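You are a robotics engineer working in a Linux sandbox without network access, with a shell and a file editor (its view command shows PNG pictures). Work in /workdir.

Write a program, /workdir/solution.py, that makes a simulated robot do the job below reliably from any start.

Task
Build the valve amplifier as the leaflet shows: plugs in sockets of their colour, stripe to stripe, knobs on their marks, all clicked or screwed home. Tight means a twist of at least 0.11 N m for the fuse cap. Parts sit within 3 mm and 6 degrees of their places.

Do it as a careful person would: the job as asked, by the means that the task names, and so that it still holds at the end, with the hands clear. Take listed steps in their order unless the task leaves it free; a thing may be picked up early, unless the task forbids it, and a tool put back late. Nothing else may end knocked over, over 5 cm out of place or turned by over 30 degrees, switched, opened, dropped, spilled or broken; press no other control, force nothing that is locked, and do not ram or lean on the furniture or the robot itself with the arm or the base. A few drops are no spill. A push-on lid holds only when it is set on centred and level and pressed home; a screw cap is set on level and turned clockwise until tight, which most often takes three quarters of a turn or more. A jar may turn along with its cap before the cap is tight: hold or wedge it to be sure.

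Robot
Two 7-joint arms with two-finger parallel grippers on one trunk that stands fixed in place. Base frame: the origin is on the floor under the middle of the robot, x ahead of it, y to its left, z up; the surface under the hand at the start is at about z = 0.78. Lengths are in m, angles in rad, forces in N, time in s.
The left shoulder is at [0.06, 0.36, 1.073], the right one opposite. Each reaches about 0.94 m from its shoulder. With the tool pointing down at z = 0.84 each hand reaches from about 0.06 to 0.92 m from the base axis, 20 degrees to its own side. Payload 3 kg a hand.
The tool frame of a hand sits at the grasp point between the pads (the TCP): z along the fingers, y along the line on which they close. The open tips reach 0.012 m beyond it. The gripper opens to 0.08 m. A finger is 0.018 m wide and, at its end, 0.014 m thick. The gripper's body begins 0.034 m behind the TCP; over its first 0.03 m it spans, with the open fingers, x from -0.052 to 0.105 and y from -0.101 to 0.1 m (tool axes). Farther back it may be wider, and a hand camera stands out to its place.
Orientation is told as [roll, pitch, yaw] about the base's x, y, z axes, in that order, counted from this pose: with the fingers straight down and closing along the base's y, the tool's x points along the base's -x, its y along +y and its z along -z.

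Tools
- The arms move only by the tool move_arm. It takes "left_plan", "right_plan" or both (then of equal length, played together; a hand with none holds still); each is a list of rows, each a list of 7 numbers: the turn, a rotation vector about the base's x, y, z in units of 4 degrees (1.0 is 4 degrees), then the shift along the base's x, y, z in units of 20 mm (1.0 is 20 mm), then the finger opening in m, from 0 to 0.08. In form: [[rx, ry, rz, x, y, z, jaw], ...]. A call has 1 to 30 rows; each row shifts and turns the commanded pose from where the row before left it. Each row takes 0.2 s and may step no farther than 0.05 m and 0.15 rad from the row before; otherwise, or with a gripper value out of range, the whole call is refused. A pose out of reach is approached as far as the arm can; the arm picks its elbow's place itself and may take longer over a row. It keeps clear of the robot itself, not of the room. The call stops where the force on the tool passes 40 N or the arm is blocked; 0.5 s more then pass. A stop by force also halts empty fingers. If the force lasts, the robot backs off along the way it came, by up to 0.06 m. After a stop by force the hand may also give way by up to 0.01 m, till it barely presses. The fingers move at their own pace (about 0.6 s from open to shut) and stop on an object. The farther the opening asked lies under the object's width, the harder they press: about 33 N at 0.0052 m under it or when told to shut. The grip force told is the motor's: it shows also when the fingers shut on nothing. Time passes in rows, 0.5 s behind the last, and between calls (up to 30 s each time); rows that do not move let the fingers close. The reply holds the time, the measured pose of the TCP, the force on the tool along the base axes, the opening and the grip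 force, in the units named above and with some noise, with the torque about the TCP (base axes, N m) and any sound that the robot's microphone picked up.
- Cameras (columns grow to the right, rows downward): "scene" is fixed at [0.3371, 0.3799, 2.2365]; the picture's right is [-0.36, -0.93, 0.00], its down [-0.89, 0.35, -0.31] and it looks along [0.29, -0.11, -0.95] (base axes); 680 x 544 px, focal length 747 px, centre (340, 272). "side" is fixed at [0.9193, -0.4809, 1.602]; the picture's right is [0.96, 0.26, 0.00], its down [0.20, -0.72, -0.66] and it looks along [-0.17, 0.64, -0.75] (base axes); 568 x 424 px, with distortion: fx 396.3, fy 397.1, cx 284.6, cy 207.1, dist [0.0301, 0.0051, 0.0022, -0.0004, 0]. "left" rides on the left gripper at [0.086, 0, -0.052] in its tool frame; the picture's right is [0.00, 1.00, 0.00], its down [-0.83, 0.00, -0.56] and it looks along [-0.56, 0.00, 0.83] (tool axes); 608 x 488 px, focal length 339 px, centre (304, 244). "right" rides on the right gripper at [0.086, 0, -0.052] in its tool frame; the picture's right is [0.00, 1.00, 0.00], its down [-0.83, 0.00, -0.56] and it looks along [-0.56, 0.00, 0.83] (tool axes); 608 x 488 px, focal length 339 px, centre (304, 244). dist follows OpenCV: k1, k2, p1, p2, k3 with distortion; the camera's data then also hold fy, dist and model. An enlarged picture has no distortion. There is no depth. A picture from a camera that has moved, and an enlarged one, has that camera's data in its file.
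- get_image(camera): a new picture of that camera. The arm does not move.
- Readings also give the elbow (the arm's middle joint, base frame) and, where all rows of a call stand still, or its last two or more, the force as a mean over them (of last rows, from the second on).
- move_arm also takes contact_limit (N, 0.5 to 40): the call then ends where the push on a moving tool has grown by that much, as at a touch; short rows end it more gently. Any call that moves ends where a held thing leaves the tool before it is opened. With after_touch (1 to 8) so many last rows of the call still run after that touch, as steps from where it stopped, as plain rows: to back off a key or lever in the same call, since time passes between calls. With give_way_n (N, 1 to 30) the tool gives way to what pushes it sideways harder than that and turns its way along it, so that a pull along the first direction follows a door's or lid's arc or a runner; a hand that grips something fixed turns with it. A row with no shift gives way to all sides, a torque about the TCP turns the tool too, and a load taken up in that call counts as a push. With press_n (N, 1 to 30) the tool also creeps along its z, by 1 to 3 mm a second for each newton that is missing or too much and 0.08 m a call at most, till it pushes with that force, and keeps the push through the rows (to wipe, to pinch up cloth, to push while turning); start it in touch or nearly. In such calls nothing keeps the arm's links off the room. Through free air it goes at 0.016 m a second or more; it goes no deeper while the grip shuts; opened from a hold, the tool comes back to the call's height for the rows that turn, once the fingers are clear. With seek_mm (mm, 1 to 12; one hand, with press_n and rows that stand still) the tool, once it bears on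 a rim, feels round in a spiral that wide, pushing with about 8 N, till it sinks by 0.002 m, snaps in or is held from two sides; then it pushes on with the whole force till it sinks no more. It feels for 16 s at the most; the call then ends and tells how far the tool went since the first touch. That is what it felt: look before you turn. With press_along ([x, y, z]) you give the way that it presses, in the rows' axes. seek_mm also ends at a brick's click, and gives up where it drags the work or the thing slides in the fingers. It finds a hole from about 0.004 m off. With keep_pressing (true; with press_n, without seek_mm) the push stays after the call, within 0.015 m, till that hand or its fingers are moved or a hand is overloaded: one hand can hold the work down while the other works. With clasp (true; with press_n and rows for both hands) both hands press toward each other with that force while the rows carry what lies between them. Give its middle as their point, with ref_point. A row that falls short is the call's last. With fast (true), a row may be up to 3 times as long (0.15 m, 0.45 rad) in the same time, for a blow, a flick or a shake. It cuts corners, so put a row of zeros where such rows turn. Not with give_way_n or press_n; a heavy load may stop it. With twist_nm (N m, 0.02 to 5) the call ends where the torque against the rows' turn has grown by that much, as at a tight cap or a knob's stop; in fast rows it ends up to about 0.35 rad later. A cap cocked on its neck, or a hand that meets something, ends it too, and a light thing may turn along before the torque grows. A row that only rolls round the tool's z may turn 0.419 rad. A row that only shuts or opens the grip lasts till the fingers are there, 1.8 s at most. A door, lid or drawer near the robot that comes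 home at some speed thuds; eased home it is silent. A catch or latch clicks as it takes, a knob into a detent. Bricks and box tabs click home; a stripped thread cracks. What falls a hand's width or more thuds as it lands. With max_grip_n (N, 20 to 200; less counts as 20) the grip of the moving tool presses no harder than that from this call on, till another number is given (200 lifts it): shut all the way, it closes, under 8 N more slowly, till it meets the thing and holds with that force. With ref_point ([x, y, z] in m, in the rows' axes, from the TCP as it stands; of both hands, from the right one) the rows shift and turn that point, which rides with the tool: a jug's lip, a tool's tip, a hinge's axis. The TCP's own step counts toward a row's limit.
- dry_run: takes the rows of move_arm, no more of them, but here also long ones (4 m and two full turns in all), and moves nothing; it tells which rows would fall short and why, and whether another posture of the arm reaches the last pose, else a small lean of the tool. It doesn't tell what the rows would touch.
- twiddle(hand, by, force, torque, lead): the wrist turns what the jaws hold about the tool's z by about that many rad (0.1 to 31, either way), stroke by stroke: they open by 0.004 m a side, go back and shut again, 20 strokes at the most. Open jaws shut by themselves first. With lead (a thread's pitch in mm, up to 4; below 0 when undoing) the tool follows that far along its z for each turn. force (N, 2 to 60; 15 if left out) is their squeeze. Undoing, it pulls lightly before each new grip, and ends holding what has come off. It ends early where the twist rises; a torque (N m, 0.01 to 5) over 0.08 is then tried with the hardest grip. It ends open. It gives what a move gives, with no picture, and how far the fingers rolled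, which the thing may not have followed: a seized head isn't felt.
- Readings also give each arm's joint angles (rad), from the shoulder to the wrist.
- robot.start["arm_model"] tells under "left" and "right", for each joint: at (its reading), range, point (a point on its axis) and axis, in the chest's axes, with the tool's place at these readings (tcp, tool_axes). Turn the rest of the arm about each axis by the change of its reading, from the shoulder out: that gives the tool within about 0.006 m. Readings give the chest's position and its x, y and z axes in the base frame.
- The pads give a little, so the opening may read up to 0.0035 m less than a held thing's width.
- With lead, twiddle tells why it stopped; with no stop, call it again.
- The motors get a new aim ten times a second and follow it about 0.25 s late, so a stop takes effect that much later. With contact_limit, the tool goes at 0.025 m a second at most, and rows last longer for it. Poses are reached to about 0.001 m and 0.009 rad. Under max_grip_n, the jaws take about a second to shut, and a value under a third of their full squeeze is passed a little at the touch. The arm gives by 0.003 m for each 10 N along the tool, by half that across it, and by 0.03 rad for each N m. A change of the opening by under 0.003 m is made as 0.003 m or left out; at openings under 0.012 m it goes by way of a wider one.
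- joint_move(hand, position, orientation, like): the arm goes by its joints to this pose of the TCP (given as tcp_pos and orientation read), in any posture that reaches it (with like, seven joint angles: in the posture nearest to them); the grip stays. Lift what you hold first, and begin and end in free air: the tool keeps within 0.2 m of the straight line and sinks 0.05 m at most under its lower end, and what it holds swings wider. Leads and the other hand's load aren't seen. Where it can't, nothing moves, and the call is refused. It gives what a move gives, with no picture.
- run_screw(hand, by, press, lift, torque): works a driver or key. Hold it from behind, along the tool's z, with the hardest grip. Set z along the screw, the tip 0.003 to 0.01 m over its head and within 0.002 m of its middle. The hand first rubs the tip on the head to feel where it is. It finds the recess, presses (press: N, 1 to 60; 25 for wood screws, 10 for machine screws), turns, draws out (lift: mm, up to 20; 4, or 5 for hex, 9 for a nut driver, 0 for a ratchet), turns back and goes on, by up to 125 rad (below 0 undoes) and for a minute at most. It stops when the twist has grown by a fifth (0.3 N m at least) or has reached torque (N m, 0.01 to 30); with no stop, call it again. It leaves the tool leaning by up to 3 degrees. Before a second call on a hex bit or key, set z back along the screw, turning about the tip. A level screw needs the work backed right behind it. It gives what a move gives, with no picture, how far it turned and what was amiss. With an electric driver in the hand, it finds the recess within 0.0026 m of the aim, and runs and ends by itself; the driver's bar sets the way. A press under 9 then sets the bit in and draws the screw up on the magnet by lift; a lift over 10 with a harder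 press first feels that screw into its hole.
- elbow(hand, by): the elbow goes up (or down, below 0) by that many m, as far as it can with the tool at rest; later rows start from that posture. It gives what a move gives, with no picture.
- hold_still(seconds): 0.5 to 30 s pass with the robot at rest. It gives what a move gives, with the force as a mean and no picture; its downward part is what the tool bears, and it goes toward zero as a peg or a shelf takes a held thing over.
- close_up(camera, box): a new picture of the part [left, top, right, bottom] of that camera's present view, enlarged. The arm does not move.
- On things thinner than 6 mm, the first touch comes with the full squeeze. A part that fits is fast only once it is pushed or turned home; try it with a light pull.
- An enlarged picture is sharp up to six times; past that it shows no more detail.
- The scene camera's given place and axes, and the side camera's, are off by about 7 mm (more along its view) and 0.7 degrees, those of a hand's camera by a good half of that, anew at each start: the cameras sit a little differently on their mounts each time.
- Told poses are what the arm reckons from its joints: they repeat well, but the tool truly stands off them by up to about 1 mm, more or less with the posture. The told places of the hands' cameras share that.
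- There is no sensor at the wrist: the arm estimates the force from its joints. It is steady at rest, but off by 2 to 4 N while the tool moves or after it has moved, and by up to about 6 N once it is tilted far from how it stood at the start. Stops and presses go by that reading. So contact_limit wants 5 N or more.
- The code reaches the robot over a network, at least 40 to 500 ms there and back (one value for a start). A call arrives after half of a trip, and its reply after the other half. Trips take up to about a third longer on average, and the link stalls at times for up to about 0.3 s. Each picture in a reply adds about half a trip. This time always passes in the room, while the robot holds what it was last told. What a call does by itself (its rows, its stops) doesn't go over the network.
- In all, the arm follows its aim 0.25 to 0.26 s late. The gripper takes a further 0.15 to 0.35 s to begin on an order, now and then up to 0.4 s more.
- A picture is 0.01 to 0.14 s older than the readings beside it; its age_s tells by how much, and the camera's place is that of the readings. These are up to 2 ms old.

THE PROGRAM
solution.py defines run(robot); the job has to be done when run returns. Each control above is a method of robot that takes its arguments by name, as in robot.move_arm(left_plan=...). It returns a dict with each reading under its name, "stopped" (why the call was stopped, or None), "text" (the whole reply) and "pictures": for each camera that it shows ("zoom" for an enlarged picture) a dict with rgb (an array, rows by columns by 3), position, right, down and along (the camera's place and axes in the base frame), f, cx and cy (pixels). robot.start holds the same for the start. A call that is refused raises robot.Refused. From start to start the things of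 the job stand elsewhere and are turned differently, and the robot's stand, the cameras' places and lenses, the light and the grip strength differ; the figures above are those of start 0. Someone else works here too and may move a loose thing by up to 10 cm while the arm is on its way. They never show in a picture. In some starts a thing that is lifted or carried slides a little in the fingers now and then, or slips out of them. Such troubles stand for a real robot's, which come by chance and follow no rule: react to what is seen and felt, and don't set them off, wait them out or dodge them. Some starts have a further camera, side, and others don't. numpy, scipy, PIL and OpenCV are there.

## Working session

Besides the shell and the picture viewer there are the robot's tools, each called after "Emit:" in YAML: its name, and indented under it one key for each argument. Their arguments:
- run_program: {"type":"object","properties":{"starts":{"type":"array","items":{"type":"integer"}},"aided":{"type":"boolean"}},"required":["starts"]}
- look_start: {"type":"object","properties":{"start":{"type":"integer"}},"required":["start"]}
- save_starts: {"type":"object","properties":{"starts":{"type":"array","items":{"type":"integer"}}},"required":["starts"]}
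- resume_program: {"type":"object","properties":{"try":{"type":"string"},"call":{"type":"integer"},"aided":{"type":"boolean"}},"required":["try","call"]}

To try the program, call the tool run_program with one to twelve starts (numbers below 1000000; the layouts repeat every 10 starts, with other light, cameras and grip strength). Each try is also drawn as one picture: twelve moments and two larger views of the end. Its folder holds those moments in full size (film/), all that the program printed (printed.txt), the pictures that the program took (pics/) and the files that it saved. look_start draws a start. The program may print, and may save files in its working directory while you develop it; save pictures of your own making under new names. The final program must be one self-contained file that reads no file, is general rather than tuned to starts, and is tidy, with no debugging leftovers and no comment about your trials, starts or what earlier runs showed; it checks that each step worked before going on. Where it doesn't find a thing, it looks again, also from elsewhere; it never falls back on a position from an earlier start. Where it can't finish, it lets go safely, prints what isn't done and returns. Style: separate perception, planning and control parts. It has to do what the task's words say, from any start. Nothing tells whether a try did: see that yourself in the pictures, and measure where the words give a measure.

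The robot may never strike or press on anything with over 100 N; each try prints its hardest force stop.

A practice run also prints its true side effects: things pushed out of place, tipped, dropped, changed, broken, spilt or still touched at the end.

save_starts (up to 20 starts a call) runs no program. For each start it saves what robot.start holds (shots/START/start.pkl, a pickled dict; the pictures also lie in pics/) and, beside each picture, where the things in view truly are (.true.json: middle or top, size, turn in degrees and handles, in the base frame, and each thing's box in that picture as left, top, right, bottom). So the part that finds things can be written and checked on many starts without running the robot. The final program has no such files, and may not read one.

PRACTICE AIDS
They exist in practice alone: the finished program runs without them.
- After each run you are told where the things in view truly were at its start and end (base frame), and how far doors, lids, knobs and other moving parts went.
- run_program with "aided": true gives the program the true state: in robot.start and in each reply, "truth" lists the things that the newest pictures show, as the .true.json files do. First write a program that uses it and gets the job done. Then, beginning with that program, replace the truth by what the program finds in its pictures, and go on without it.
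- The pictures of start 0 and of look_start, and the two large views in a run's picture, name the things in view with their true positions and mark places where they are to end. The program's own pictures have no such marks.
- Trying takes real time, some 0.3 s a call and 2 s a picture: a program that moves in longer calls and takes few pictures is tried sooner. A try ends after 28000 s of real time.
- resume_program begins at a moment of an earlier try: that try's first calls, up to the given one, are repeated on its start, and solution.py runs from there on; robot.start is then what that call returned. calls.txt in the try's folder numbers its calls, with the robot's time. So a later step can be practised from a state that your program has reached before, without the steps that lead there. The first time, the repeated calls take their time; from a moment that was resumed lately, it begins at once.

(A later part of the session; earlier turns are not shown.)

Emit:
run_program:
  starts: [1,2,3,4,5,6,7,8,9,10,14,17]
  aided: true

```text
start 1: the program ran to its end; ended at 120 s after 63 calls; force stops 0; side effects: none; picture: runs/009_start1/film.png
truly, at the start (base frame, m): transformer cover middle [0.832, -0.11, 0.814], turned -83.0 degrees; transformer cover middle [0.819, -0.263, 0.814], turned -1.0 degrees; transformer cover middle [0.857, 0.382, 0.814], turned 19.0 degrees; valve shield middle [0.732, -0.11, 0.816], turned -90.0 degrees; valve shield middle [0.549, -0.23, 0.816], turned -167.0 degrees; power valve middle [0.591, 0.179, 0.803], turned -20.0 degrees; power valve middle [0.709, 0.69, 0.795], turned 81.0 degrees; power valve middle [0.842, 0.645, 0.795], turned -152.0 degrees; power valve middle [0.582, 0.298, 0.803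], turned -19.0 degrees; rectifier valve middle [0.752, 0.385, 0.842], turned -72.0 degrees; driver valve middle [0.814, 0.494, 0.803], turned 26.0 degrees; driver valve middle [0.572, 0.472, 0.803], turned -78.0 degrees; capacitor can middle [0.728, 0.354, 0.804], turned -110.0 degrees; capacitor can middle [0.531, 0.532, 0.803], turned 129.0 degrees; control knob middle [0.661, -0.114, 0.797], turned 54.0 degrees; control knob middle [0.771, -0.065, 0.797], turned -5.0 degrees
truly, at the end (base frame, m): transformer cover middle [0.832, -0.11, 0.814], turned -83.0 degrees; transformer cover middle [0.819, -0.263, 0.814], turned -1.0 degrees; transformer cover middle [0.857, 0.382, 0.814], turned 19.0 degrees; valve shield middle [0.732, -0.11, 0.816], turned -90.0 degrees; valve shield middle [0.549, -0.23, 0.816], turned -167.0 degrees; power valve middle [0.591, 0.179, 0.803], turned -20.0 degrees; power valve middle [0.709, 0.69, 0.795], turned 81.0 degrees; power valve middle [0.842, 0.645, 0.795], turned -152.0 degrees; power valve middle [0.582, 0.298, 0.803], turned -19.0 degrees; rectifier valve middle [0.752, 0.385, 0.842], turned -72.0 degrees; driver valve middle [0.814, 0.494, 0.803], turned 26.0 degrees; driver valve middle [0.572, 0.472, 0.803], turned -78.0 degrees; capacitor can middle [0.728, 0.354, 0.804], turned -110.0 degrees; capacitor can middle [0.531, 0.532, 0.803], turned 129.0 degrees; control knob middle [0.661, -0.114, 0.797], turned 54.0 degrees; control knob middle [0.771, -0.065, 0.797], turned -5.0 degrees
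left 268 8 [ 4.2  1.6 -4.2 -4.2  3.2  3.3] [0.7334 0.1396 0.8335] -0.0002
right 121 8 [ 2.1 -0.3 -3.8 -2.5 -2.3 -4.5] [0.7339 0.1398 0.8345] -0.0001
84.26524448394775

start 2: the program ran to its end; ended at 131 s after 63 calls; force stops 0; side effects: none; picture: runs/009_start2/film.png
truly, at the start (base frame, m): transformer cover middle [0.922, -0.154, 0.814], turned -40.0 degrees; transformer cover middle [0.567, -0.119, 0.814], turned 152.0 degrees; transformer cover middle [0.895, 0.245, 0.814], turned -62.0 degrees; valve shield middle [0.735, -0.085, 0.816], turned 92.0 degrees; valve shield middle [0.618, -0.3, 0.816], turned -47.0 degrees; power valve middle [0.794, 0.573, 0.803], turned -97.0 degrees; power valve middle [0.588, 0.422, 0.803], turned -110.0 degrees; power valve middle [0.72, 0.452, 0.803], turned -161.0 degrees; power valve middle [0.549, 0.583, 0.803], turned -162.0 degrees; rectifier valve middle [0.752, 0.385, 0.842], turned -72.0 degrees; driver valve middle [0.561, 0.233, 0.803], turned 158.0 degrees; driver valve middle [0.646, 0.623, 0.797], turned 43.0 degrees; capacitor can middle [0.677, 0.385, 0.831], turned -66.0 degrees; capacitor can middle [0.571, 0.32, 0.804], turned -72.0 degrees; control knob middle [0.675, -0.117, 0.797], turned -4.0 degrees; control knob middle [0.657, -0.162, 0.797], turned -130.0 degrees
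truly, at the end (base frame, m): transformer cover middle [0.922, -0.154, 0.814], turned -40.0 degrees; transformer cover middle [0.567, -0.119, 0.814], turned 152.0 degrees; transformer cover middle [0.895, 0.245, 0.814], turned -62.0 degrees; valve shield middle [0.735, -0.085, 0.816], turned 92.0 degrees; valve shield middle [0.618, -0.3, 0.816], turned -47.0 degrees; power valve middle [0.794, 0.573, 0.803], turned -97.0 degrees; power valve middle [0.588, 0.422, 0.803], turned -110.0 degrees; power valve middle [0.72, 0.452, 0.803], turned -161.0 degrees; power valve middle [0.549, 0.583, 0.803], turned -162.0 degrees; rectifier valve middle [0.752, 0.385, 0.842], turned -72.0 degrees; driver valve middle [0.561, 0.233, 0.803], turned 158.0 degrees; driver valve middle [0.646, 0.623, 0.797], turned 43.0 degrees; capacitor can middle [0.677, 0.385, 0.831], turned -66.0 degrees; capacitor can middle [0.571, 0.32, 0.804], turned -72.0 degrees; control knob middle [0.675, -0.117, 0.797], turned -4.0 degrees; control knob middle [0.657, -0.162, 0.797], turned -130.0 degrees
left 268 8 [-1.1  1.3 -9.8  3.2  5.1 -7.2] [0.7342 0.1402 0.8339] 0.0003
right 117 8 [ 2.  -2.6 10.6  2.2  3.4 -1.2] [0.7346 0.1395 0.8341] -0.0013
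95.09032225608826

start 3: the program ran to its end; ended at 137 s after 64 calls; force stops 0; side effects: none; picture: runs/009_start3/film.png
truly, at the start (base frame, m): transformer cover middle [0.868, -0.193, 0.814], turned 154.0 degrees; transformer cover middle [0.887, -0.358, 0.814], turned 69.0 degrees; transformer cover middle [0.847, 0.32, 0.814], turned -85.0 degrees; valve shield middle [0.732, -0.21, 0.816], turned -90.0 degrees; valve shield middle [0.897, -0.286, 0.816], turned -88.0 degrees; power valve middle [0.548, 0.211, 0.803], turned -77.0 degrees; power valve middle [0.803, 0.579, 0.795], turned -119.0 degrees; power valve middle [0.699, 0.518, 0.8], turned 155.0 degrees; power valve middle [0.54, 0.446, 0.802], turned 111.0 degrees; rectifier valve middle [0.752, 0.285, 0.842], turned -72.0 degrees; driver valve middle [0.566, 0.336, 0.803], turned -180.0 degrees; driver valve middle [0.642, 0.454, 0.803], turned -12.0 degrees; capacitor can middle [0.677, 0.285, 0.831], turned -66.0 degrees; capacitor can middle [0.82, 0.391, 0.804], turned 43.0 degrees; control knob middle [0.645, -0.169, 0.797], turned 57.0 degrees; control knob middle [0.657, -0.262, 0.797], turned -130.0 degrees
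truly, at the end (base frame, m): transformer cover middle [0.868, -0.193, 0.814], turned 154.0 degrees; transformer cover middle [0.887, -0.358, 0.814], turned 69.0 degrees; transformer cover middle [0.847, 0.32, 0.814], turned -85.0 degrees; valve shield middle [0.732, -0.21, 0.816], turned -90.0 degrees; valve shield middle [0.897, -0.286, 0.816], turned -88.0 degrees; power valve middle [0.548, 0.211, 0.803], turned -77.0 degrees; power valve middle [0.803, 0.579, 0.795], turned -119.0 degrees; power valve middle [0.699, 0.518, 0.8], turned 155.0 degrees; power valve middle [0.54, 0.446, 0.802], turned 111.0 degrees; rectifier valve middle [0.752, 0.285, 0.842], turned -72.0 degrees; driver valve middle [0.566, 0.336, 0.803], turned -180.0 degrees; driver valve middle [0.642, 0.454, 0.803], turned -12.0 degrees; capacitor can middle [0.677, 0.285, 0.831], turned -66.0 degrees; capacitor can middle [0.82, 0.391, 0.804], turned 43.0 degrees; control knob middle [0.645, -0.169, 0.797], turned 57.0 degrees; control knob middle [0.657, -0.262, 0.797], turned -130.0 degrees
left 227 8 [-0.1  1.1 -3.8 -0.1 -3.5  3.5] [0.7343 0.04   0.8342] -0.0001
right 180 8 [ 3.3 -0.7  6.3 -2.4 -7.4 -3.6] [0.7341 0.0401 0.8342] 0.0005
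94.35497999191284

start 4: the program ran to its end; ended at 149 s after 65 calls; force stops 0; side effects: none; picture: runs/009_start4/film.png
truly, at the start (base frame, m): transformer cover middle [0.91, -0.317, 0.814], turned -16.0 degrees; transformer cover middle [0.742, -0.469, 0.813], turned -172.0 degrees; transformer cover middle [0.902, 0.161, 0.814], turned 17.0 degrees; valve shield middle [0.782, -0.292, 0.816], turned -103.0 degrees; valve shield middle [0.551, -0.416, 0.816], turned 171.0 degrees; power valve middle [0.7, 0.441, 0.803], turned 151.0 degrees; power valve middle [0.536, 0.105, 0.803], turned 174.0 degrees; power valve middle [0.569, 0.164, 0.803], turned -153.0 degrees; power valve middle [0.662, 0.341, 0.803], turned -101.0 degrees; rectifier valve middle [0.787, 0.242, 0.807], turned 14.0 degrees; driver valve middle [0.558, 0.513, 0.795], turned -87.0 degrees; driver valve middle [0.787, 0.402, 0.803], turned 8.0 degrees; capacitor can middle [0.666, 0.268, 0.803], turned 101.0 degrees; capacitor can middle [0.644, 0.458, 0.801], turned 144.0 degrees; control knob middle [0.786, -0.238, 0.797], turned 72.0 degrees; control knob middle [0.644, -0.269, 0.797], turned 136.0 degrees
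truly, at the end (base frame, m): transformer cover middle [0.91, -0.317, 0.814], turned -16.0 degrees; transformer cover middle [0.742, -0.469, 0.813], turned -172.0 degrees; transformer cover middle [0.902, 0.161, 0.814], turned 17.0 degrees; valve shield middle [0.782, -0.292, 0.816], turned -103.0 degrees; valve shield middle [0.551, -0.416, 0.816], turned 171.0 degrees; power valve middle [0.7, 0.441, 0.803], turned 151.0 degrees; power valve middle [0.536, 0.105, 0.803], turned 174.0 degrees; power valve middle [0.569, 0.164, 0.803], turned -153.0 degrees; power valve middle [0.662, 0.341, 0.803], turned -101.0 degrees; rectifier valve middle [0.787, 0.242, 0.807], turned 14.0 degrees; driver valve middle [0.558, 0.513, 0.795], turned -87.0 degrees; driver valve middle [0.787, 0.402, 0.803], turned 8.0 degrees; capacitor can middle [0.666, 0.268, 0.803], turned 101.0 degrees; capacitor can middle [0.644, 0.458, 0.801], turned 144.0 degrees; control knob middle [0.786, -0.238, 0.797], turned 72.0 degrees; control knob middle [0.644, -0.269, 0.797], turned 136.0 degrees
left 196 8 [  2.5  -1.5 -11.5   0.8   0.5   6.7] [ 0.7341 -0.0103  0.8341] 0.0005
right 208 8 [ 3.4 -0.4 11.   0.9  5.1  1.9] [ 0.7341 -0.0099  0.8341] 0.0007
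100.73732137680054

start 5: the program ran to its end; ended at 119 s after 65 calls; force stops 0; side effects: none; picture: runs/009_start5/film.png
truly, at the start (base frame, m): transformer cover middle [0.9, -0.272, 0.814], turned -80.0 degrees; transformer cover middle [0.573, -0.129, 0.814], turned -2.0 degrees; transformer cover middle [0.9, 0.09, 0.814], turned 68.0 degrees; valve shield middle [0.732, -0.26, 0.816], turned -90.0 degrees; valve shield middle [0.856, -0.435, 0.816], turned 100.0 degrees; power valve middle [0.542, 0.266, 0.803], turned 7.0 degrees; power valve middle [0.873, 0.302, 0.803], turned -13.0 degrees; power valve middle [0.625, 0.336, 0.803], turned 81.0 degrees; power valve middle [0.63, 0.404, 0.803], turned 14.0 degrees; rectifier valve middle [0.752, 0.235, 0.842], turned -72.0 degrees; driver valve middle [0.575, 0.109, 0.803], turned 91.0 degrees; driver valve middle [0.72, 0.436, 0.802], turned 141.0 degrees; capacitor can middle [0.62, 0.206, 0.804], turned -69.0 degrees; capacitor can middle [0.825, 0.396, 0.804], turned 167.0 degrees; control knob middle [0.783, -0.284, 0.797], turned 34.0 degrees; control knob middle [0.657, -0.312, 0.797], turned -130.0 degrees
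truly, at the end (base frame, m): transformer cover middle [0.9, -0.272, 0.814], turned -80.0 degrees; transformer cover middle [0.573, -0.129, 0.814], turned -2.0 degrees; transformer cover middle [0.9, 0.09, 0.814], turned 68.0 degrees; valve shield middle [0.732, -0.26, 0.816], turned -90.0 degrees; valve shield middle [0.856, -0.435, 0.816], turned 100.0 degrees; power valve middle [0.542, 0.266, 0.803], turned 7.0 degrees; power valve middle [0.873, 0.302, 0.803], turned -13.0 degrees; power valve middle [0.625, 0.336, 0.803], turned 81.0 degrees; power valve middle [0.63, 0.404, 0.803], turned 14.0 degrees; rectifier valve middle [0.752, 0.235, 0.842], turned -72.0 degrees; driver valve middle [0.575, 0.109, 0.803], turned 91.0 degrees; driver valve middle [0.72, 0.436, 0.802], turned 141.0 degrees; capacitor can middle [0.62, 0.206, 0.804], turned -69.0 degrees; capacitor can middle [0.825, 0.396, 0.804], turned 167.0 degrees; control knob middle [0.783, -0.284, 0.797], turned 34.0 degrees; control knob middle [0.657, -0.312, 0.797], turned -130.0 degrees
left 193 8 [ 1.8 -3.3 -0.4 -1.9 -0.6  0.2] [ 0.7344 -0.0101  0.834 ] 0.0001
right 211 8 [-4.2  3.3  0.9 -2.6  4.2 -0.4] [ 0.7342 -0.0106  0.8339] 0.0
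82.4270555973053

start 6: the program ran to its end; ended at 123 s after 64 calls; force stops 0; side effects: none; picture: runs/009_start6/film.png
truly, at the start (base frame, m): transformer cover middle [0.807, -0.159, 0.814], turned -24.0 degrees; transformer cover middle [0.592, -0.229, 0.814], turned -8.0 degrees; transformer cover middle [0.833, 0.352, 0.814], turned 122.0 degrees; valve shield middle [0.728, -0.191, 0.816], turned 96.0 degrees; valve shield middle [0.819, -0.27, 0.816], turned 151.0 degrees; power valve middle [0.525, 0.635, 0.795], turned -62.0 degrees; power valve middle [0.58, 0.081, 0.803], turned -23.0 degrees; power valve middle [0.795, 0.525, 0.803], turned -62.0 degrees; power valve middle [0.822, 0.467, 0.803], turned 106.0 degrees; rectifier valve middle [0.682, 0.295, 0.807], turned 87.0 degrees; driver valve middle [0.545, 0.383, 0.803], turned 137.0 degrees; driver valve middle [0.684, 0.51, 0.803], turned 49.0 degrees; capacitor can middle [0.635, 0.392, 0.804], turned 174.0 degrees; capacitor can middle [0.551, 0.315, 0.803], turned -103.0 degrees; control knob middle [0.657, -0.15, 0.797], turned -60.0 degrees; control knob middle [0.657, -0.212, 0.797], turned -130.0 degrees
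truly, at the end (base frame, m): transformer cover middle [0.807, -0.159, 0.814], turned -24.0 degrees; transformer cover middle [0.592, -0.229, 0.814], turned -8.0 degrees; transformer cover middle [0.833, 0.352, 0.814], turned 122.0 degrees; valve shield middle [0.728, -0.191, 0.816], turned 96.0 degrees; valve shield middle [0.819, -0.27, 0.816], turned 151.0 degrees; power valve middle [0.525, 0.635, 0.795], turned -62.0 degrees; power valve middle [0.58, 0.081, 0.803], turned -23.0 degrees; power valve middle [0.795, 0.525, 0.803], turned -62.0 degrees; power valve middle [0.822, 0.467, 0.803], turned 106.0 degrees; rectifier valve middle [0.682, 0.295, 0.807], turned 87.0 degrees; driver valve middle [0.545, 0.383, 0.803], turned 137.0 degrees; driver valve middle [0.684, 0.51, 0.803], turned 49.0 degrees; capacitor can middle [0.635, 0.392, 0.804], turned 174.0 degrees; capacitor can middle [0.551, 0.315, 0.803], turned -103.0 degrees; control knob middle [0.657, -0.15, 0.797], turned -60.0 degrees; control knob middle [0.657, -0.212, 0.797], turned -130.0 degrees
left 259 8 [ 0.5  1.3  4.8 -1.6  3.6 -0. ] [0.7345 0.0911 0.8339] 0.0008
right 147 8 [ 1.8 -4.4  1.5 -3.1  4.8 -0.7] [0.7348 0.0899 0.8343] -0.0004
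92.14945936203003

start 7: the program ran to its end; ended at 124 s after 63 calls; force stops 0; side effects: none; picture: runs/009_start7/film.png
truly, at the start (base frame, m): transformer cover middle [0.928, -0.22, 0.814], turned -171.0 degrees; transformer cover middle [0.8, -0.27, 0.814], turned -85.0 degrees; transformer cover middle [0.951, 0.213, 0.814], turned -14.0 degrees; valve shield middle [0.82, -0.196, 0.816], turned 59.0 degrees; valve shield middle [0.599, -0.356, 0.816], turned -91.0 degrees; power valve middle [0.799, 0.392, 0.803], turned -115.0 degrees; power valve middle [0.641, 0.002, 0.803], turned -22.0 degrees; power valve middle [0.637, 0.485, 0.803], turned 176.0 degrees; power valve middle [0.644, 0.402, 0.814], turned 62.0 degrees; rectifier valve middle [0.802, 0.285, 0.842], turned -72.0 degrees; driver valve middle [0.752, 0.566, 0.795], turned 44.0 degrees; driver valve middle [0.631, 0.214, 0.803], turned -97.0 degrees; capacitor can middle [0.769, 0.301, 0.803], turned 0.0 degrees; capacitor can middle [0.589, 0.376, 0.803], turned -15.0 degrees; control knob middle [0.715, -0.176, 0.797], turned -171.0 degrees; control knob middle [0.707, -0.262, 0.797], turned -130.0 degrees
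truly, at the end (base frame, m): transformer cover middle [0.928, -0.22, 0.814], turned -171.0 degrees; transformer cover middle [0.8, -0.27, 0.814], turned -85.0 degrees; transformer cover middle [0.951, 0.213, 0.814], turned -14.0 degrees; valve shield middle [0.82, -0.196, 0.816], turned 59.0 degrees; valve shield middle [0.599, -0.356, 0.816], turned -91.0 degrees; power valve middle [0.799, 0.392, 0.803], turned -115.0 degrees; power valve middle [0.641, 0.002, 0.803], turned -22.0 degrees; power valve middle [0.637, 0.485, 0.803], turned 176.0 degrees; power valve middle [0.644, 0.402, 0.814], turned 62.0 degrees; rectifier valve middle [0.802, 0.285, 0.842], turned -72.0 degrees; driver valve middle [0.752, 0.566, 0.795], turned 44.0 degrees; driver valve middle [0.631, 0.214, 0.803], turned -97.0 degrees; capacitor can middle [0.769, 0.301, 0.803], turned 0.0 degrees; capacitor can middle [0.589, 0.376, 0.803], turned -15.0 degrees; control knob middle [0.715, -0.176, 0.797], turned -171.0 degrees; control knob middle [0.707, -0.262, 0.797], turned -130.0 degrees
left 167 8 [-1.3  4.   0.2 -2.7  8.8 -0.3] [0.7844 0.04   0.8348] -0.0002
right 122 8 [ 2.5  1.8 -5.8  6.4  9.7  2.8] [0.784  0.0395 0.8342] -0.0005
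94.30315375328064

start 8: the program ran to its end; ended at 115 s after 63 calls; force stops 0; side effects: none; picture: runs/009_start8/film.png
truly, at the start (base frame, m): transformer cover middle [0.832, -0.11, 0.814], turned -83.0 degrees; transformer cover middle [0.895, -0.263, 0.814], turned 30.0 degrees; transformer cover middle [0.827, 0.391, 0.814], turned 12.0 degrees; valve shield middle [0.742, -0.114, 0.816], turned 95.0 degrees; valve shield middle [0.595, -0.276, 0.816], turned -36.0 degrees; power valve middle [0.705, 0.501, 0.811], turned 62.0 degrees; power valve middle [0.711, 0.622, 0.799], turned 30.0 degrees; power valve middle [0.552, 0.524, 0.803], turned 139.0 degrees; power valve middle [0.562, 0.443, 0.803], turned 178.0 degrees; rectifier valve middle [0.711, 0.377, 0.807], turned -12.0 degrees; driver valve middle [0.548, 0.186, 0.803], turned -175.0 degrees; driver valve middle [0.57, 0.667, 0.795], turned 151.0 degrees; capacitor can middle [0.637, 0.381, 0.804], turned 157.0 degrees; capacitor can middle [0.835, 0.502, 0.804], turned -132.0 degrees; control knob middle [0.657, -0.1, 0.797], turned -60.0 degrees; control knob middle [0.681, -0.165, 0.797], turned 7.0 degrees
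truly, at the end (base frame, m): transformer cover middle [0.832, -0.11, 0.814], turned -83.0 degrees; transformer cover middle [0.895, -0.263, 0.814], turned 30.0 degrees; transformer cover middle [0.827, 0.391, 0.814], turned 12.0 degrees; valve shield middle [0.742, -0.114, 0.816], turned 95.0 degrees; valve shield middle [0.595, -0.276, 0.816], turned -36.0 degrees; power valve middle [0.705, 0.501, 0.811], turned 62.0 degrees; power valve middle [0.711, 0.622, 0.799], turned 30.0 degrees; power valve middle [0.552, 0.524, 0.803], turned 139.0 degrees; power valve middle [0.562, 0.443, 0.803], turned 178.0 degrees; rectifier valve middle [0.711, 0.377, 0.807], turned -12.0 degrees; driver valve middle [0.548, 0.186, 0.803], turned -175.0 degrees; driver valve middle [0.57, 0.667, 0.795], turned 151.0 degrees; capacitor can middle [0.637, 0.381, 0.804], turned 157.0 degrees; capacitor can middle [0.835, 0.502, 0.804], turned -132.0 degrees; control knob middle [0.657, -0.1, 0.797], turned -60.0 degrees; control knob middle [0.681, -0.165, 0.797], turned 7.0 degrees
left 267 8 [  1.4  -0.2 -15.1   0.9   1.2   6.9] [0.734  0.1398 0.8347] 0.0003
right 120 8 [ 1.1 -0.7  3.4  3.3 -2.   0.2] [0.7338 0.1411 0.8351] 0.0006
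81.73345565795898

start 9: the program ran to its end; ended at 123 s after 63 calls; force stops 0; side effects: none; picture: runs/009_start9/film.png
truly, at the start (base frame, m): transformer cover middle [0.897, 0.094, 0.814], turned -16.0 degrees; transformer cover middle [0.85, -0.084, 0.814], turned -126.0 degrees; transformer cover middle [0.847, 0.525, 0.814], turned 39.0 degrees; valve shield middle [0.753, 0.044, 0.816], turned 94.0 degrees; valve shield middle [0.758, -0.205, 0.799], turned 6.0 degrees; power valve middle [0.556, 0.756, 0.8], turned -110.0 degrees; power valve middle [0.686, 0.771, 0.795], turned -87.0 degrees; power valve middle [0.611, 0.771, 0.799], turned 33.0 degrees; power valve middle [0.54, 0.508, 0.803], turned 29.0 degrees; rectifier valve middle [0.723, 0.57, 0.807], turned 99.0 degrees; driver valve middle [0.574, 0.342, 0.803], turned -57.0 degrees; driver valve middle [0.842, 0.689, 0.803], turned 4.0 degrees; capacitor can middle [0.675, 0.532, 0.831], turned -68.0 degrees; capacitor can middle [0.882, 0.634, 0.804], turned 19.0 degrees; control knob middle [0.702, 0.064, 0.797], turned 78.0 degrees; control knob middle [0.657, -0.012, 0.797], turned -130.0 degrees
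truly, at the end (base frame, m): transformer cover middle [0.897, 0.094, 0.814], turned -16.0 degrees; transformer cover middle [0.85, -0.084, 0.814], turned -126.0 degrees; transformer cover middle [0.847, 0.525, 0.814], turned 39.0 degrees; valve shield middle [0.753, 0.044, 0.816], turned 94.0 degrees; valve shield middle [0.758, -0.205, 0.799], turned 6.0 degrees; power valve middle [0.556, 0.756, 0.8], turned -110.0 degrees; power valve middle [0.686, 0.771, 0.795], turned -87.0 degrees; power valve middle [0.611, 0.771, 0.799], turned 33.0 degrees; power valve middle [0.54, 0.508, 0.803], turned 29.0 degrees; rectifier valve middle [0.723, 0.57, 0.807], turned 99.0 degrees; driver valve middle [0.574, 0.342, 0.803], turned -57.0 degrees; driver valve middle [0.842, 0.689, 0.803], turned 4.0 degrees; capacitor can middle [0.675, 0.532, 0.831], turned -68.0 degrees; capacitor can middle [0.882, 0.634, 0.804], turned 19.0 degrees; control knob middle [0.702, 0.064, 0.797], turned 78.0 degrees; control knob middle [0.657, -0.012, 0.797], turned -130.0 degrees
left 291 8 [-3.4  4.  -0.6 -0.6  0.2 -4.5] [0.734  0.289  0.8347] -0.0004
right 44 8 [-3.9 -0.2  0.5 -0.4 -4.7  1.9] [0.735  0.2893 0.8344] -0.0015
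90.15287280082703

start 10: the program ran to its end; ended at 125 s after 64 calls; force stops 0; side effects: none; picture: runs/009_start10/film.png
truly, at the start (base frame, m): transformer cover middle [0.924, -0.095, 0.814], turned 167.0 degrees; transformer cover middle [0.764, -0.13, 0.814], turned -18.0 degrees; transformer cover middle [0.893, 0.197, 0.814], turned -174.0 degrees; valve shield middle [0.768, -0.056, 0.816], turned 98.0 degrees; valve shield middle [0.579, 0.119, 0.816], turned -125.0 degrees; power valve middle [0.562, 0.277, 0.803], turned 46.0 degrees; power valve middle [0.561, 0.332, 0.803], turned -156.0 degrees; power valve middle [0.65, 0.591, 0.803], turned -21.0 degrees; power valve middle [0.808, 0.582, 0.803], turned 170.0 degrees; rectifier valve middle [0.788, 0.465, 0.809], turned 169.0 degrees; driver valve middle [0.716, 0.567, 0.803], turned 174.0 degrees; driver valve middle [0.555, 0.591, 0.803], turned 108.0 degrees; capacitor can middle [0.655, 0.402, 0.804], turned -139.0 degrees; capacitor can middle [0.537, 0.44, 0.803], turned 73.0 degrees; control knob middle [0.658, -0.016, 0.797], turned 75.0 degrees; control knob middle [0.657, -0.112, 0.797], turned -130.0 degrees
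truly, at the end (base frame, m): transformer cover middle [0.924, -0.095, 0.814], turned 167.0 degrees; transformer cover middle [0.764, -0.13, 0.814], turned -18.0 degrees; transformer cover middle [0.893, 0.197, 0.814], turned -174.0 degrees; valve shield middle [0.768, -0.056, 0.816], turned 98.0 degrees; valve shield middle [0.579, 0.119, 0.816], turned -125.0 degrees; power valve middle [0.562, 0.277, 0.803], turned 46.0 degrees; power valve middle [0.561, 0.332, 0.803], turned -156.0 degrees; power valve middle [0.65, 0.591, 0.803], turned -21.0 degrees; power valve middle [0.808, 0.582, 0.803], turned 170.0 degrees; rectifier valve middle [0.788, 0.465, 0.809], turned 169.0 degrees; driver valve middle [0.716, 0.567, 0.803], turned 174.0 degrees; driver valve middle [0.555, 0.591, 0.803], turned 108.0 degrees; capacitor can middle [0.655, 0.402, 0.804], turned -139.0 degrees; capacitor can middle [0.537, 0.44, 0.803], turned 73.0 degrees; control knob middle [0.658, -0.016, 0.797], turned 75.0 degrees; control knob middle [0.657, -0.112, 0.797], turned -130.0 degrees
left 278 8 [ 0.6 -0.6  3.5 -1.7  2.3 -7.1] [0.7335 0.1912 0.8343] 0.0027
right 86 8 [ 0.3 -2.  -3.1  1.9  3.1  9. ] [0.734  0.19   0.8341] -0.0004
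90.2080397605896

start 14: the program ran to its end; ended at 127 s after 66 calls; force stops 0; side effects: none; picture: runs/009_start14/film.png
truly, at the start (base frame, m): transformer cover middle [0.91, -0.317, 0.814], turned -16.0 degrees; transformer cover middle [0.742, -0.469, 0.813], turned -172.0 degrees; transformer cover middle [0.902, 0.161, 0.814], turned 17.0 degrees; valve shield middle [0.782, -0.292, 0.816], turned -103.0 degrees; valve shield middle [0.551, -0.416, 0.816], turned 171.0 degrees; power valve middle [0.7, 0.441, 0.803], turned 151.0 degrees; power valve middle [0.536, 0.105, 0.803], turned 174.0 degrees; power valve middle [0.569, 0.164, 0.803], turned -153.0 degrees; power valve middle [0.662, 0.341, 0.803], turned -101.0 degrees; rectifier valve middle [0.787, 0.242, 0.807], turned 14.0 degrees; driver valve middle [0.558, 0.513, 0.795], turned -87.0 degrees; driver valve middle [0.787, 0.402, 0.803], turned 8.0 degrees; capacitor can middle [0.666, 0.268, 0.803], turned 101.0 degrees; capacitor can middle [0.644, 0.458, 0.801], turned 144.0 degrees; control knob middle [0.786, -0.238, 0.797], turned 72.0 degrees; control knob middle [0.644, -0.269, 0.797], turned 136.0 degrees
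truly, at the end (base frame, m): transformer cover middle [0.91, -0.317, 0.814], turned -16.0 degrees; transformer cover middle [0.742, -0.469, 0.813], turned -172.0 degrees; transformer cover middle [0.902, 0.161, 0.814], turned 17.0 degrees; valve shield middle [0.782, -0.292, 0.816], turned -103.0 degrees; valve shield middle [0.551, -0.416, 0.816], turned 171.0 degrees; power valve middle [0.7, 0.441, 0.803], turned 151.0 degrees; power valve middle [0.536, 0.105, 0.803], turned 174.0 degrees; power valve middle [0.569, 0.164, 0.803], turned -153.0 degrees; power valve middle [0.662, 0.341, 0.803], turned -101.0 degrees; rectifier valve middle [0.787, 0.242, 0.807], turned 14.0 degrees; driver valve middle [0.558, 0.513, 0.795], turned -87.0 degrees; driver valve middle [0.787, 0.402, 0.803], turned 8.0 degrees; capacitor can middle [0.666, 0.268, 0.803], turned 101.0 degrees; capacitor can middle [0.644, 0.458, 0.801], turned 144.0 degrees; control knob middle [0.786, -0.238, 0.797], turned 72.0 degrees; control knob middle [0.644, -0.269, 0.797], turned 136.0 degrees
left 201 8 [ 0.7  2.  12.  -5.6  5.5  3.7] [ 0.7343 -0.0097  0.834 ] -0.0004
right 205 8 [-1.1 -2.9  5.3 11.6 -2.8 -6.1] [ 0.7345 -0.009   0.835 ] 0.0011
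95.20799827575684

start 17: the program ran to its end; ended at 147 s after 63 calls; force stops 0; side effects: none; picture: runs/009_start17/film.png
truly, at the start (base frame, m): transformer cover middle [0.928, -0.22, 0.814], turned -171.0 degrees; transformer cover middle [0.8, -0.27, 0.814], turned -85.0 degrees; transformer cover middle [0.951, 0.213, 0.814], turned -14.0 degrees; valve shield middle [0.82, -0.196, 0.816], turned 59.0 degrees; valve shield middle [0.599, -0.356, 0.816], turned -91.0 degrees; power valve middle [0.799, 0.392, 0.803], turned -115.0 degrees; power valve middle [0.641, 0.002, 0.803], turned -22.0 degrees; power valve middle [0.637, 0.485, 0.803], turned 176.0 degrees; power valve middle [0.644, 0.402, 0.814], turned 62.0 degrees; rectifier valve middle [0.802, 0.285, 0.842], turned -72.0 degrees; driver valve middle [0.752, 0.566, 0.795], turned 44.0 degrees; driver valve middle [0.631, 0.214, 0.803], turned -97.0 degrees; capacitor can middle [0.769, 0.301, 0.803], turned 0.0 degrees; capacitor can middle [0.589, 0.376, 0.803], turned -15.0 degrees; control knob middle [0.715, -0.176, 0.797], turned -171.0 degrees; control knob middle [0.707, -0.262, 0.797], turned -130.0 degrees
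truly, at the end (base frame, m): transformer cover middle [0.928, -0.22, 0.814], turned -171.0 degrees; transformer cover middle [0.8, -0.27, 0.814], turned -85.0 degrees; transformer cover middle [0.951, 0.213, 0.814], turned -14.0 degrees; valve shield middle [0.82, -0.196, 0.816], turned 59.0 degrees; valve shield middle [0.599, -0.356, 0.816], turned -91.0 degrees; power valve middle [0.799, 0.392, 0.803], turned -115.0 degrees; power valve middle [0.641, 0.002, 0.803], turned -22.0 degrees; power valve middle [0.637, 0.485, 0.803], turned 176.0 degrees; power valve middle [0.644, 0.402, 0.814], turned 62.0 degrees; rectifier valve middle [0.802, 0.285, 0.842], turned -72.0 degrees; driver valve middle [0.752, 0.566, 0.795], turned 44.0 degrees; driver valve middle [0.631, 0.214, 0.803], turned -97.0 degrees; capacitor can middle [0.769, 0.301, 0.803], turned 0.0 degrees; capacitor can middle [0.589, 0.376, 0.803], turned -15.0 degrees; control knob middle [0.715, -0.176, 0.797], turned -171.0 degrees; control knob middle [0.707, -0.262, 0.797], turned -130.0 degrees
left 174 8 [ 2.  -3.2  0.2  1.6 -4.1  7.3] [0.7838 0.0403 0.8342] -0.0003
right 122 8 [ 1.1 -4.6  2.7  4.5  1.6 -2.5] [0.7838 0.0401 0.8343] 0.0004
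98.31422591209412
```

```bash
cd /workdir; ls runs
```

```text
002_start0
003_start0
004_start0
005_start0
006_start2
007_start2
008_start0
009_start1
009_start10
009_start14
009_start17
009_start2
009_start3
009_start4
009_start5
009_start6
009_start7
009_start8
009_start9
```

```bash
cd /workdir && ls -la . src dev runs && wc -l src/*.py dev/*.py
```

```text
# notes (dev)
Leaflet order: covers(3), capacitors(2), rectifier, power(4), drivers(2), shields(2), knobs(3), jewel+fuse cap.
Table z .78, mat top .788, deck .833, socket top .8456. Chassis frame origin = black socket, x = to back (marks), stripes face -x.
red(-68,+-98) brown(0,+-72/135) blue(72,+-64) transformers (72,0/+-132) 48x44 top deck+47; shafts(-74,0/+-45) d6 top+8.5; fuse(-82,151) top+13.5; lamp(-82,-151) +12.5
chassis (x .7336): y= L0 .1895, L1,2,8 .1395, L3 .04, L4,5 -.01, L6 .09, L9 .29, L7 (.7836,.04); rings at chassis+(-.131+.075i, .245+.075j)
.:
total 72
drwxr-xr-x  8 agent agent  4096 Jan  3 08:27 .
drwxr-xr-x 22 root  root   4096 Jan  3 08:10 ..
drwxr-xr-x  2 agent agent  4096 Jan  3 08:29 dev
drwxr-xr-x  2 agent agent  4096 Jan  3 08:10 pics
drwxr-xr-x 21 agent agent  4096 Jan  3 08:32 runs
drwxr-xr-x 22 agent agent  4096 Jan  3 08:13 shots
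-rw-r--r--  1 agent agent 36746 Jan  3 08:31 solution.py
drwxr-xr-x  2 agent agent  4096 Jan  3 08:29 src
drwxr-xr-x  3 agent agent  4096 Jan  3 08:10 start0

dev:
total 44
drwxr-xr-x 2 agent agent 4096 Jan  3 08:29 .
drwxr-xr-x 8 agent agent 4096 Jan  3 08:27 ..
-rw-r--r-- 1 agent agent 2301 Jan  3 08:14 base.py
-rw-r--r-- 1 agent agent 2462 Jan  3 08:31 c1.py
-rw-r--r-- 1 agent agent  816 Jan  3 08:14 e1.py
-rw-r--r-- 1 agent agent 1170 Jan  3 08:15 e2.py
-rw-r--r-- 1 agent agent 1589 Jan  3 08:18 e3.py
-rw-r--r-- 1 agent agent  943 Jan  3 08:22 e4.py
-rw-r--r-- 1 agent agent  606 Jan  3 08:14 mont.py
-rw-r--r-- 1 agent agent 2832 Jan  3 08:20 off.py
-rw-r--r-- 1 agent agent 1287 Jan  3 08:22 x.py

runs:
total 84
drwxr-xr-x 21 agent agent 4096 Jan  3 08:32 .
drwxr-xr-x  8 agent agent 4096 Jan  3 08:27 ..
drwxr-xr-x  4 agent agent 4096 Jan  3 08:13 002_start0
drwxr-xr-x  4 agent agent 4096 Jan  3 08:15 003_start0
drwxr-xr-x  4 agent agent 4096 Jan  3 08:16 004_start0
drwxr-xr-x  4 agent agent 4096 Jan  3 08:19 005_start0
drwxr-xr-x  4 agent agent 4096 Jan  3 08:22 006_start2
drwxr-xr-x  4 agent agent 4096 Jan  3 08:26 007_start2
drwxr-xr-x  4 agent agent 4096 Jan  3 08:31 008_start0
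drwxr-xr-x  4 agent agent 4096 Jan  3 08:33 009_start1
drwxr-xr-x  4 agent agent 4096 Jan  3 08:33 009_start10
drwxr-xr-x  4 agent agent 4096 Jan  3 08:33 009_start14
drwxr-xr-x  4 agent agent 4096 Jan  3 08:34 009_start17
drwxr-xr-x  4 agent agent 4096 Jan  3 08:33 009_start2
drwxr-xr-x  4 agent agent 4096 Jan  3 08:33 009_start3
drwxr-xr-x  4 agent agent 4096 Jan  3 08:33 009_start4
drwxr-xr-x  4 agent agent 4096 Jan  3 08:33 009_start5
drwxr-xr-x  4 agent agent 4096 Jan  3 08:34 009_start6
drwxr-xr-x  4 agent agent 4096 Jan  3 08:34 009_start7
drwxr-xr-x  4 agent agent 4096 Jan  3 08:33 009_start8
drwxr-xr-x  4 agent agent 4096 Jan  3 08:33 009_start9

src:
total 52
drwxr-xr-x 2 agent agent 4096 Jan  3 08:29 .
drwxr-xr-x 8 agent agent 4096 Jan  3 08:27 ..
-rw-r--r-- 1 agent agent 3508 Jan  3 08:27 00_head.py
-rw-r--r-- 1 agent agent 7152 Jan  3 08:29 10_kit.py
-rw-r--r-- 1 agent agent 3146 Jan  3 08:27 20_view.py
-rw-r--r-- 1 agent agent 5216 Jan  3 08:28 22_chassis.py
-rw-r--r-- 1 agent agent 3879 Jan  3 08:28 30_reach.py
-rw-r--r-- 1 agent agent 6295 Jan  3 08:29 32_space.py
-rw-r--r-- 1 agent agent 5088 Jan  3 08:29 40_arm.py
  132 src/00_head.py
  159 src/10_kit.py
   69 src/20_view.py
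  101 src/22_chassis.py
   69 src/30_reach.py
  122 src/32_space.py
  115 src/40_arm.py
   45 dev/base.py
   40 dev/c1.py
   17 dev/e1.py
   28 dev/e2.py
   26 dev/e3.py
   17 dev/e4.py
   12 dev/mont.py
   50 dev/off.py
   21 dev/x.py
 1023 total
```

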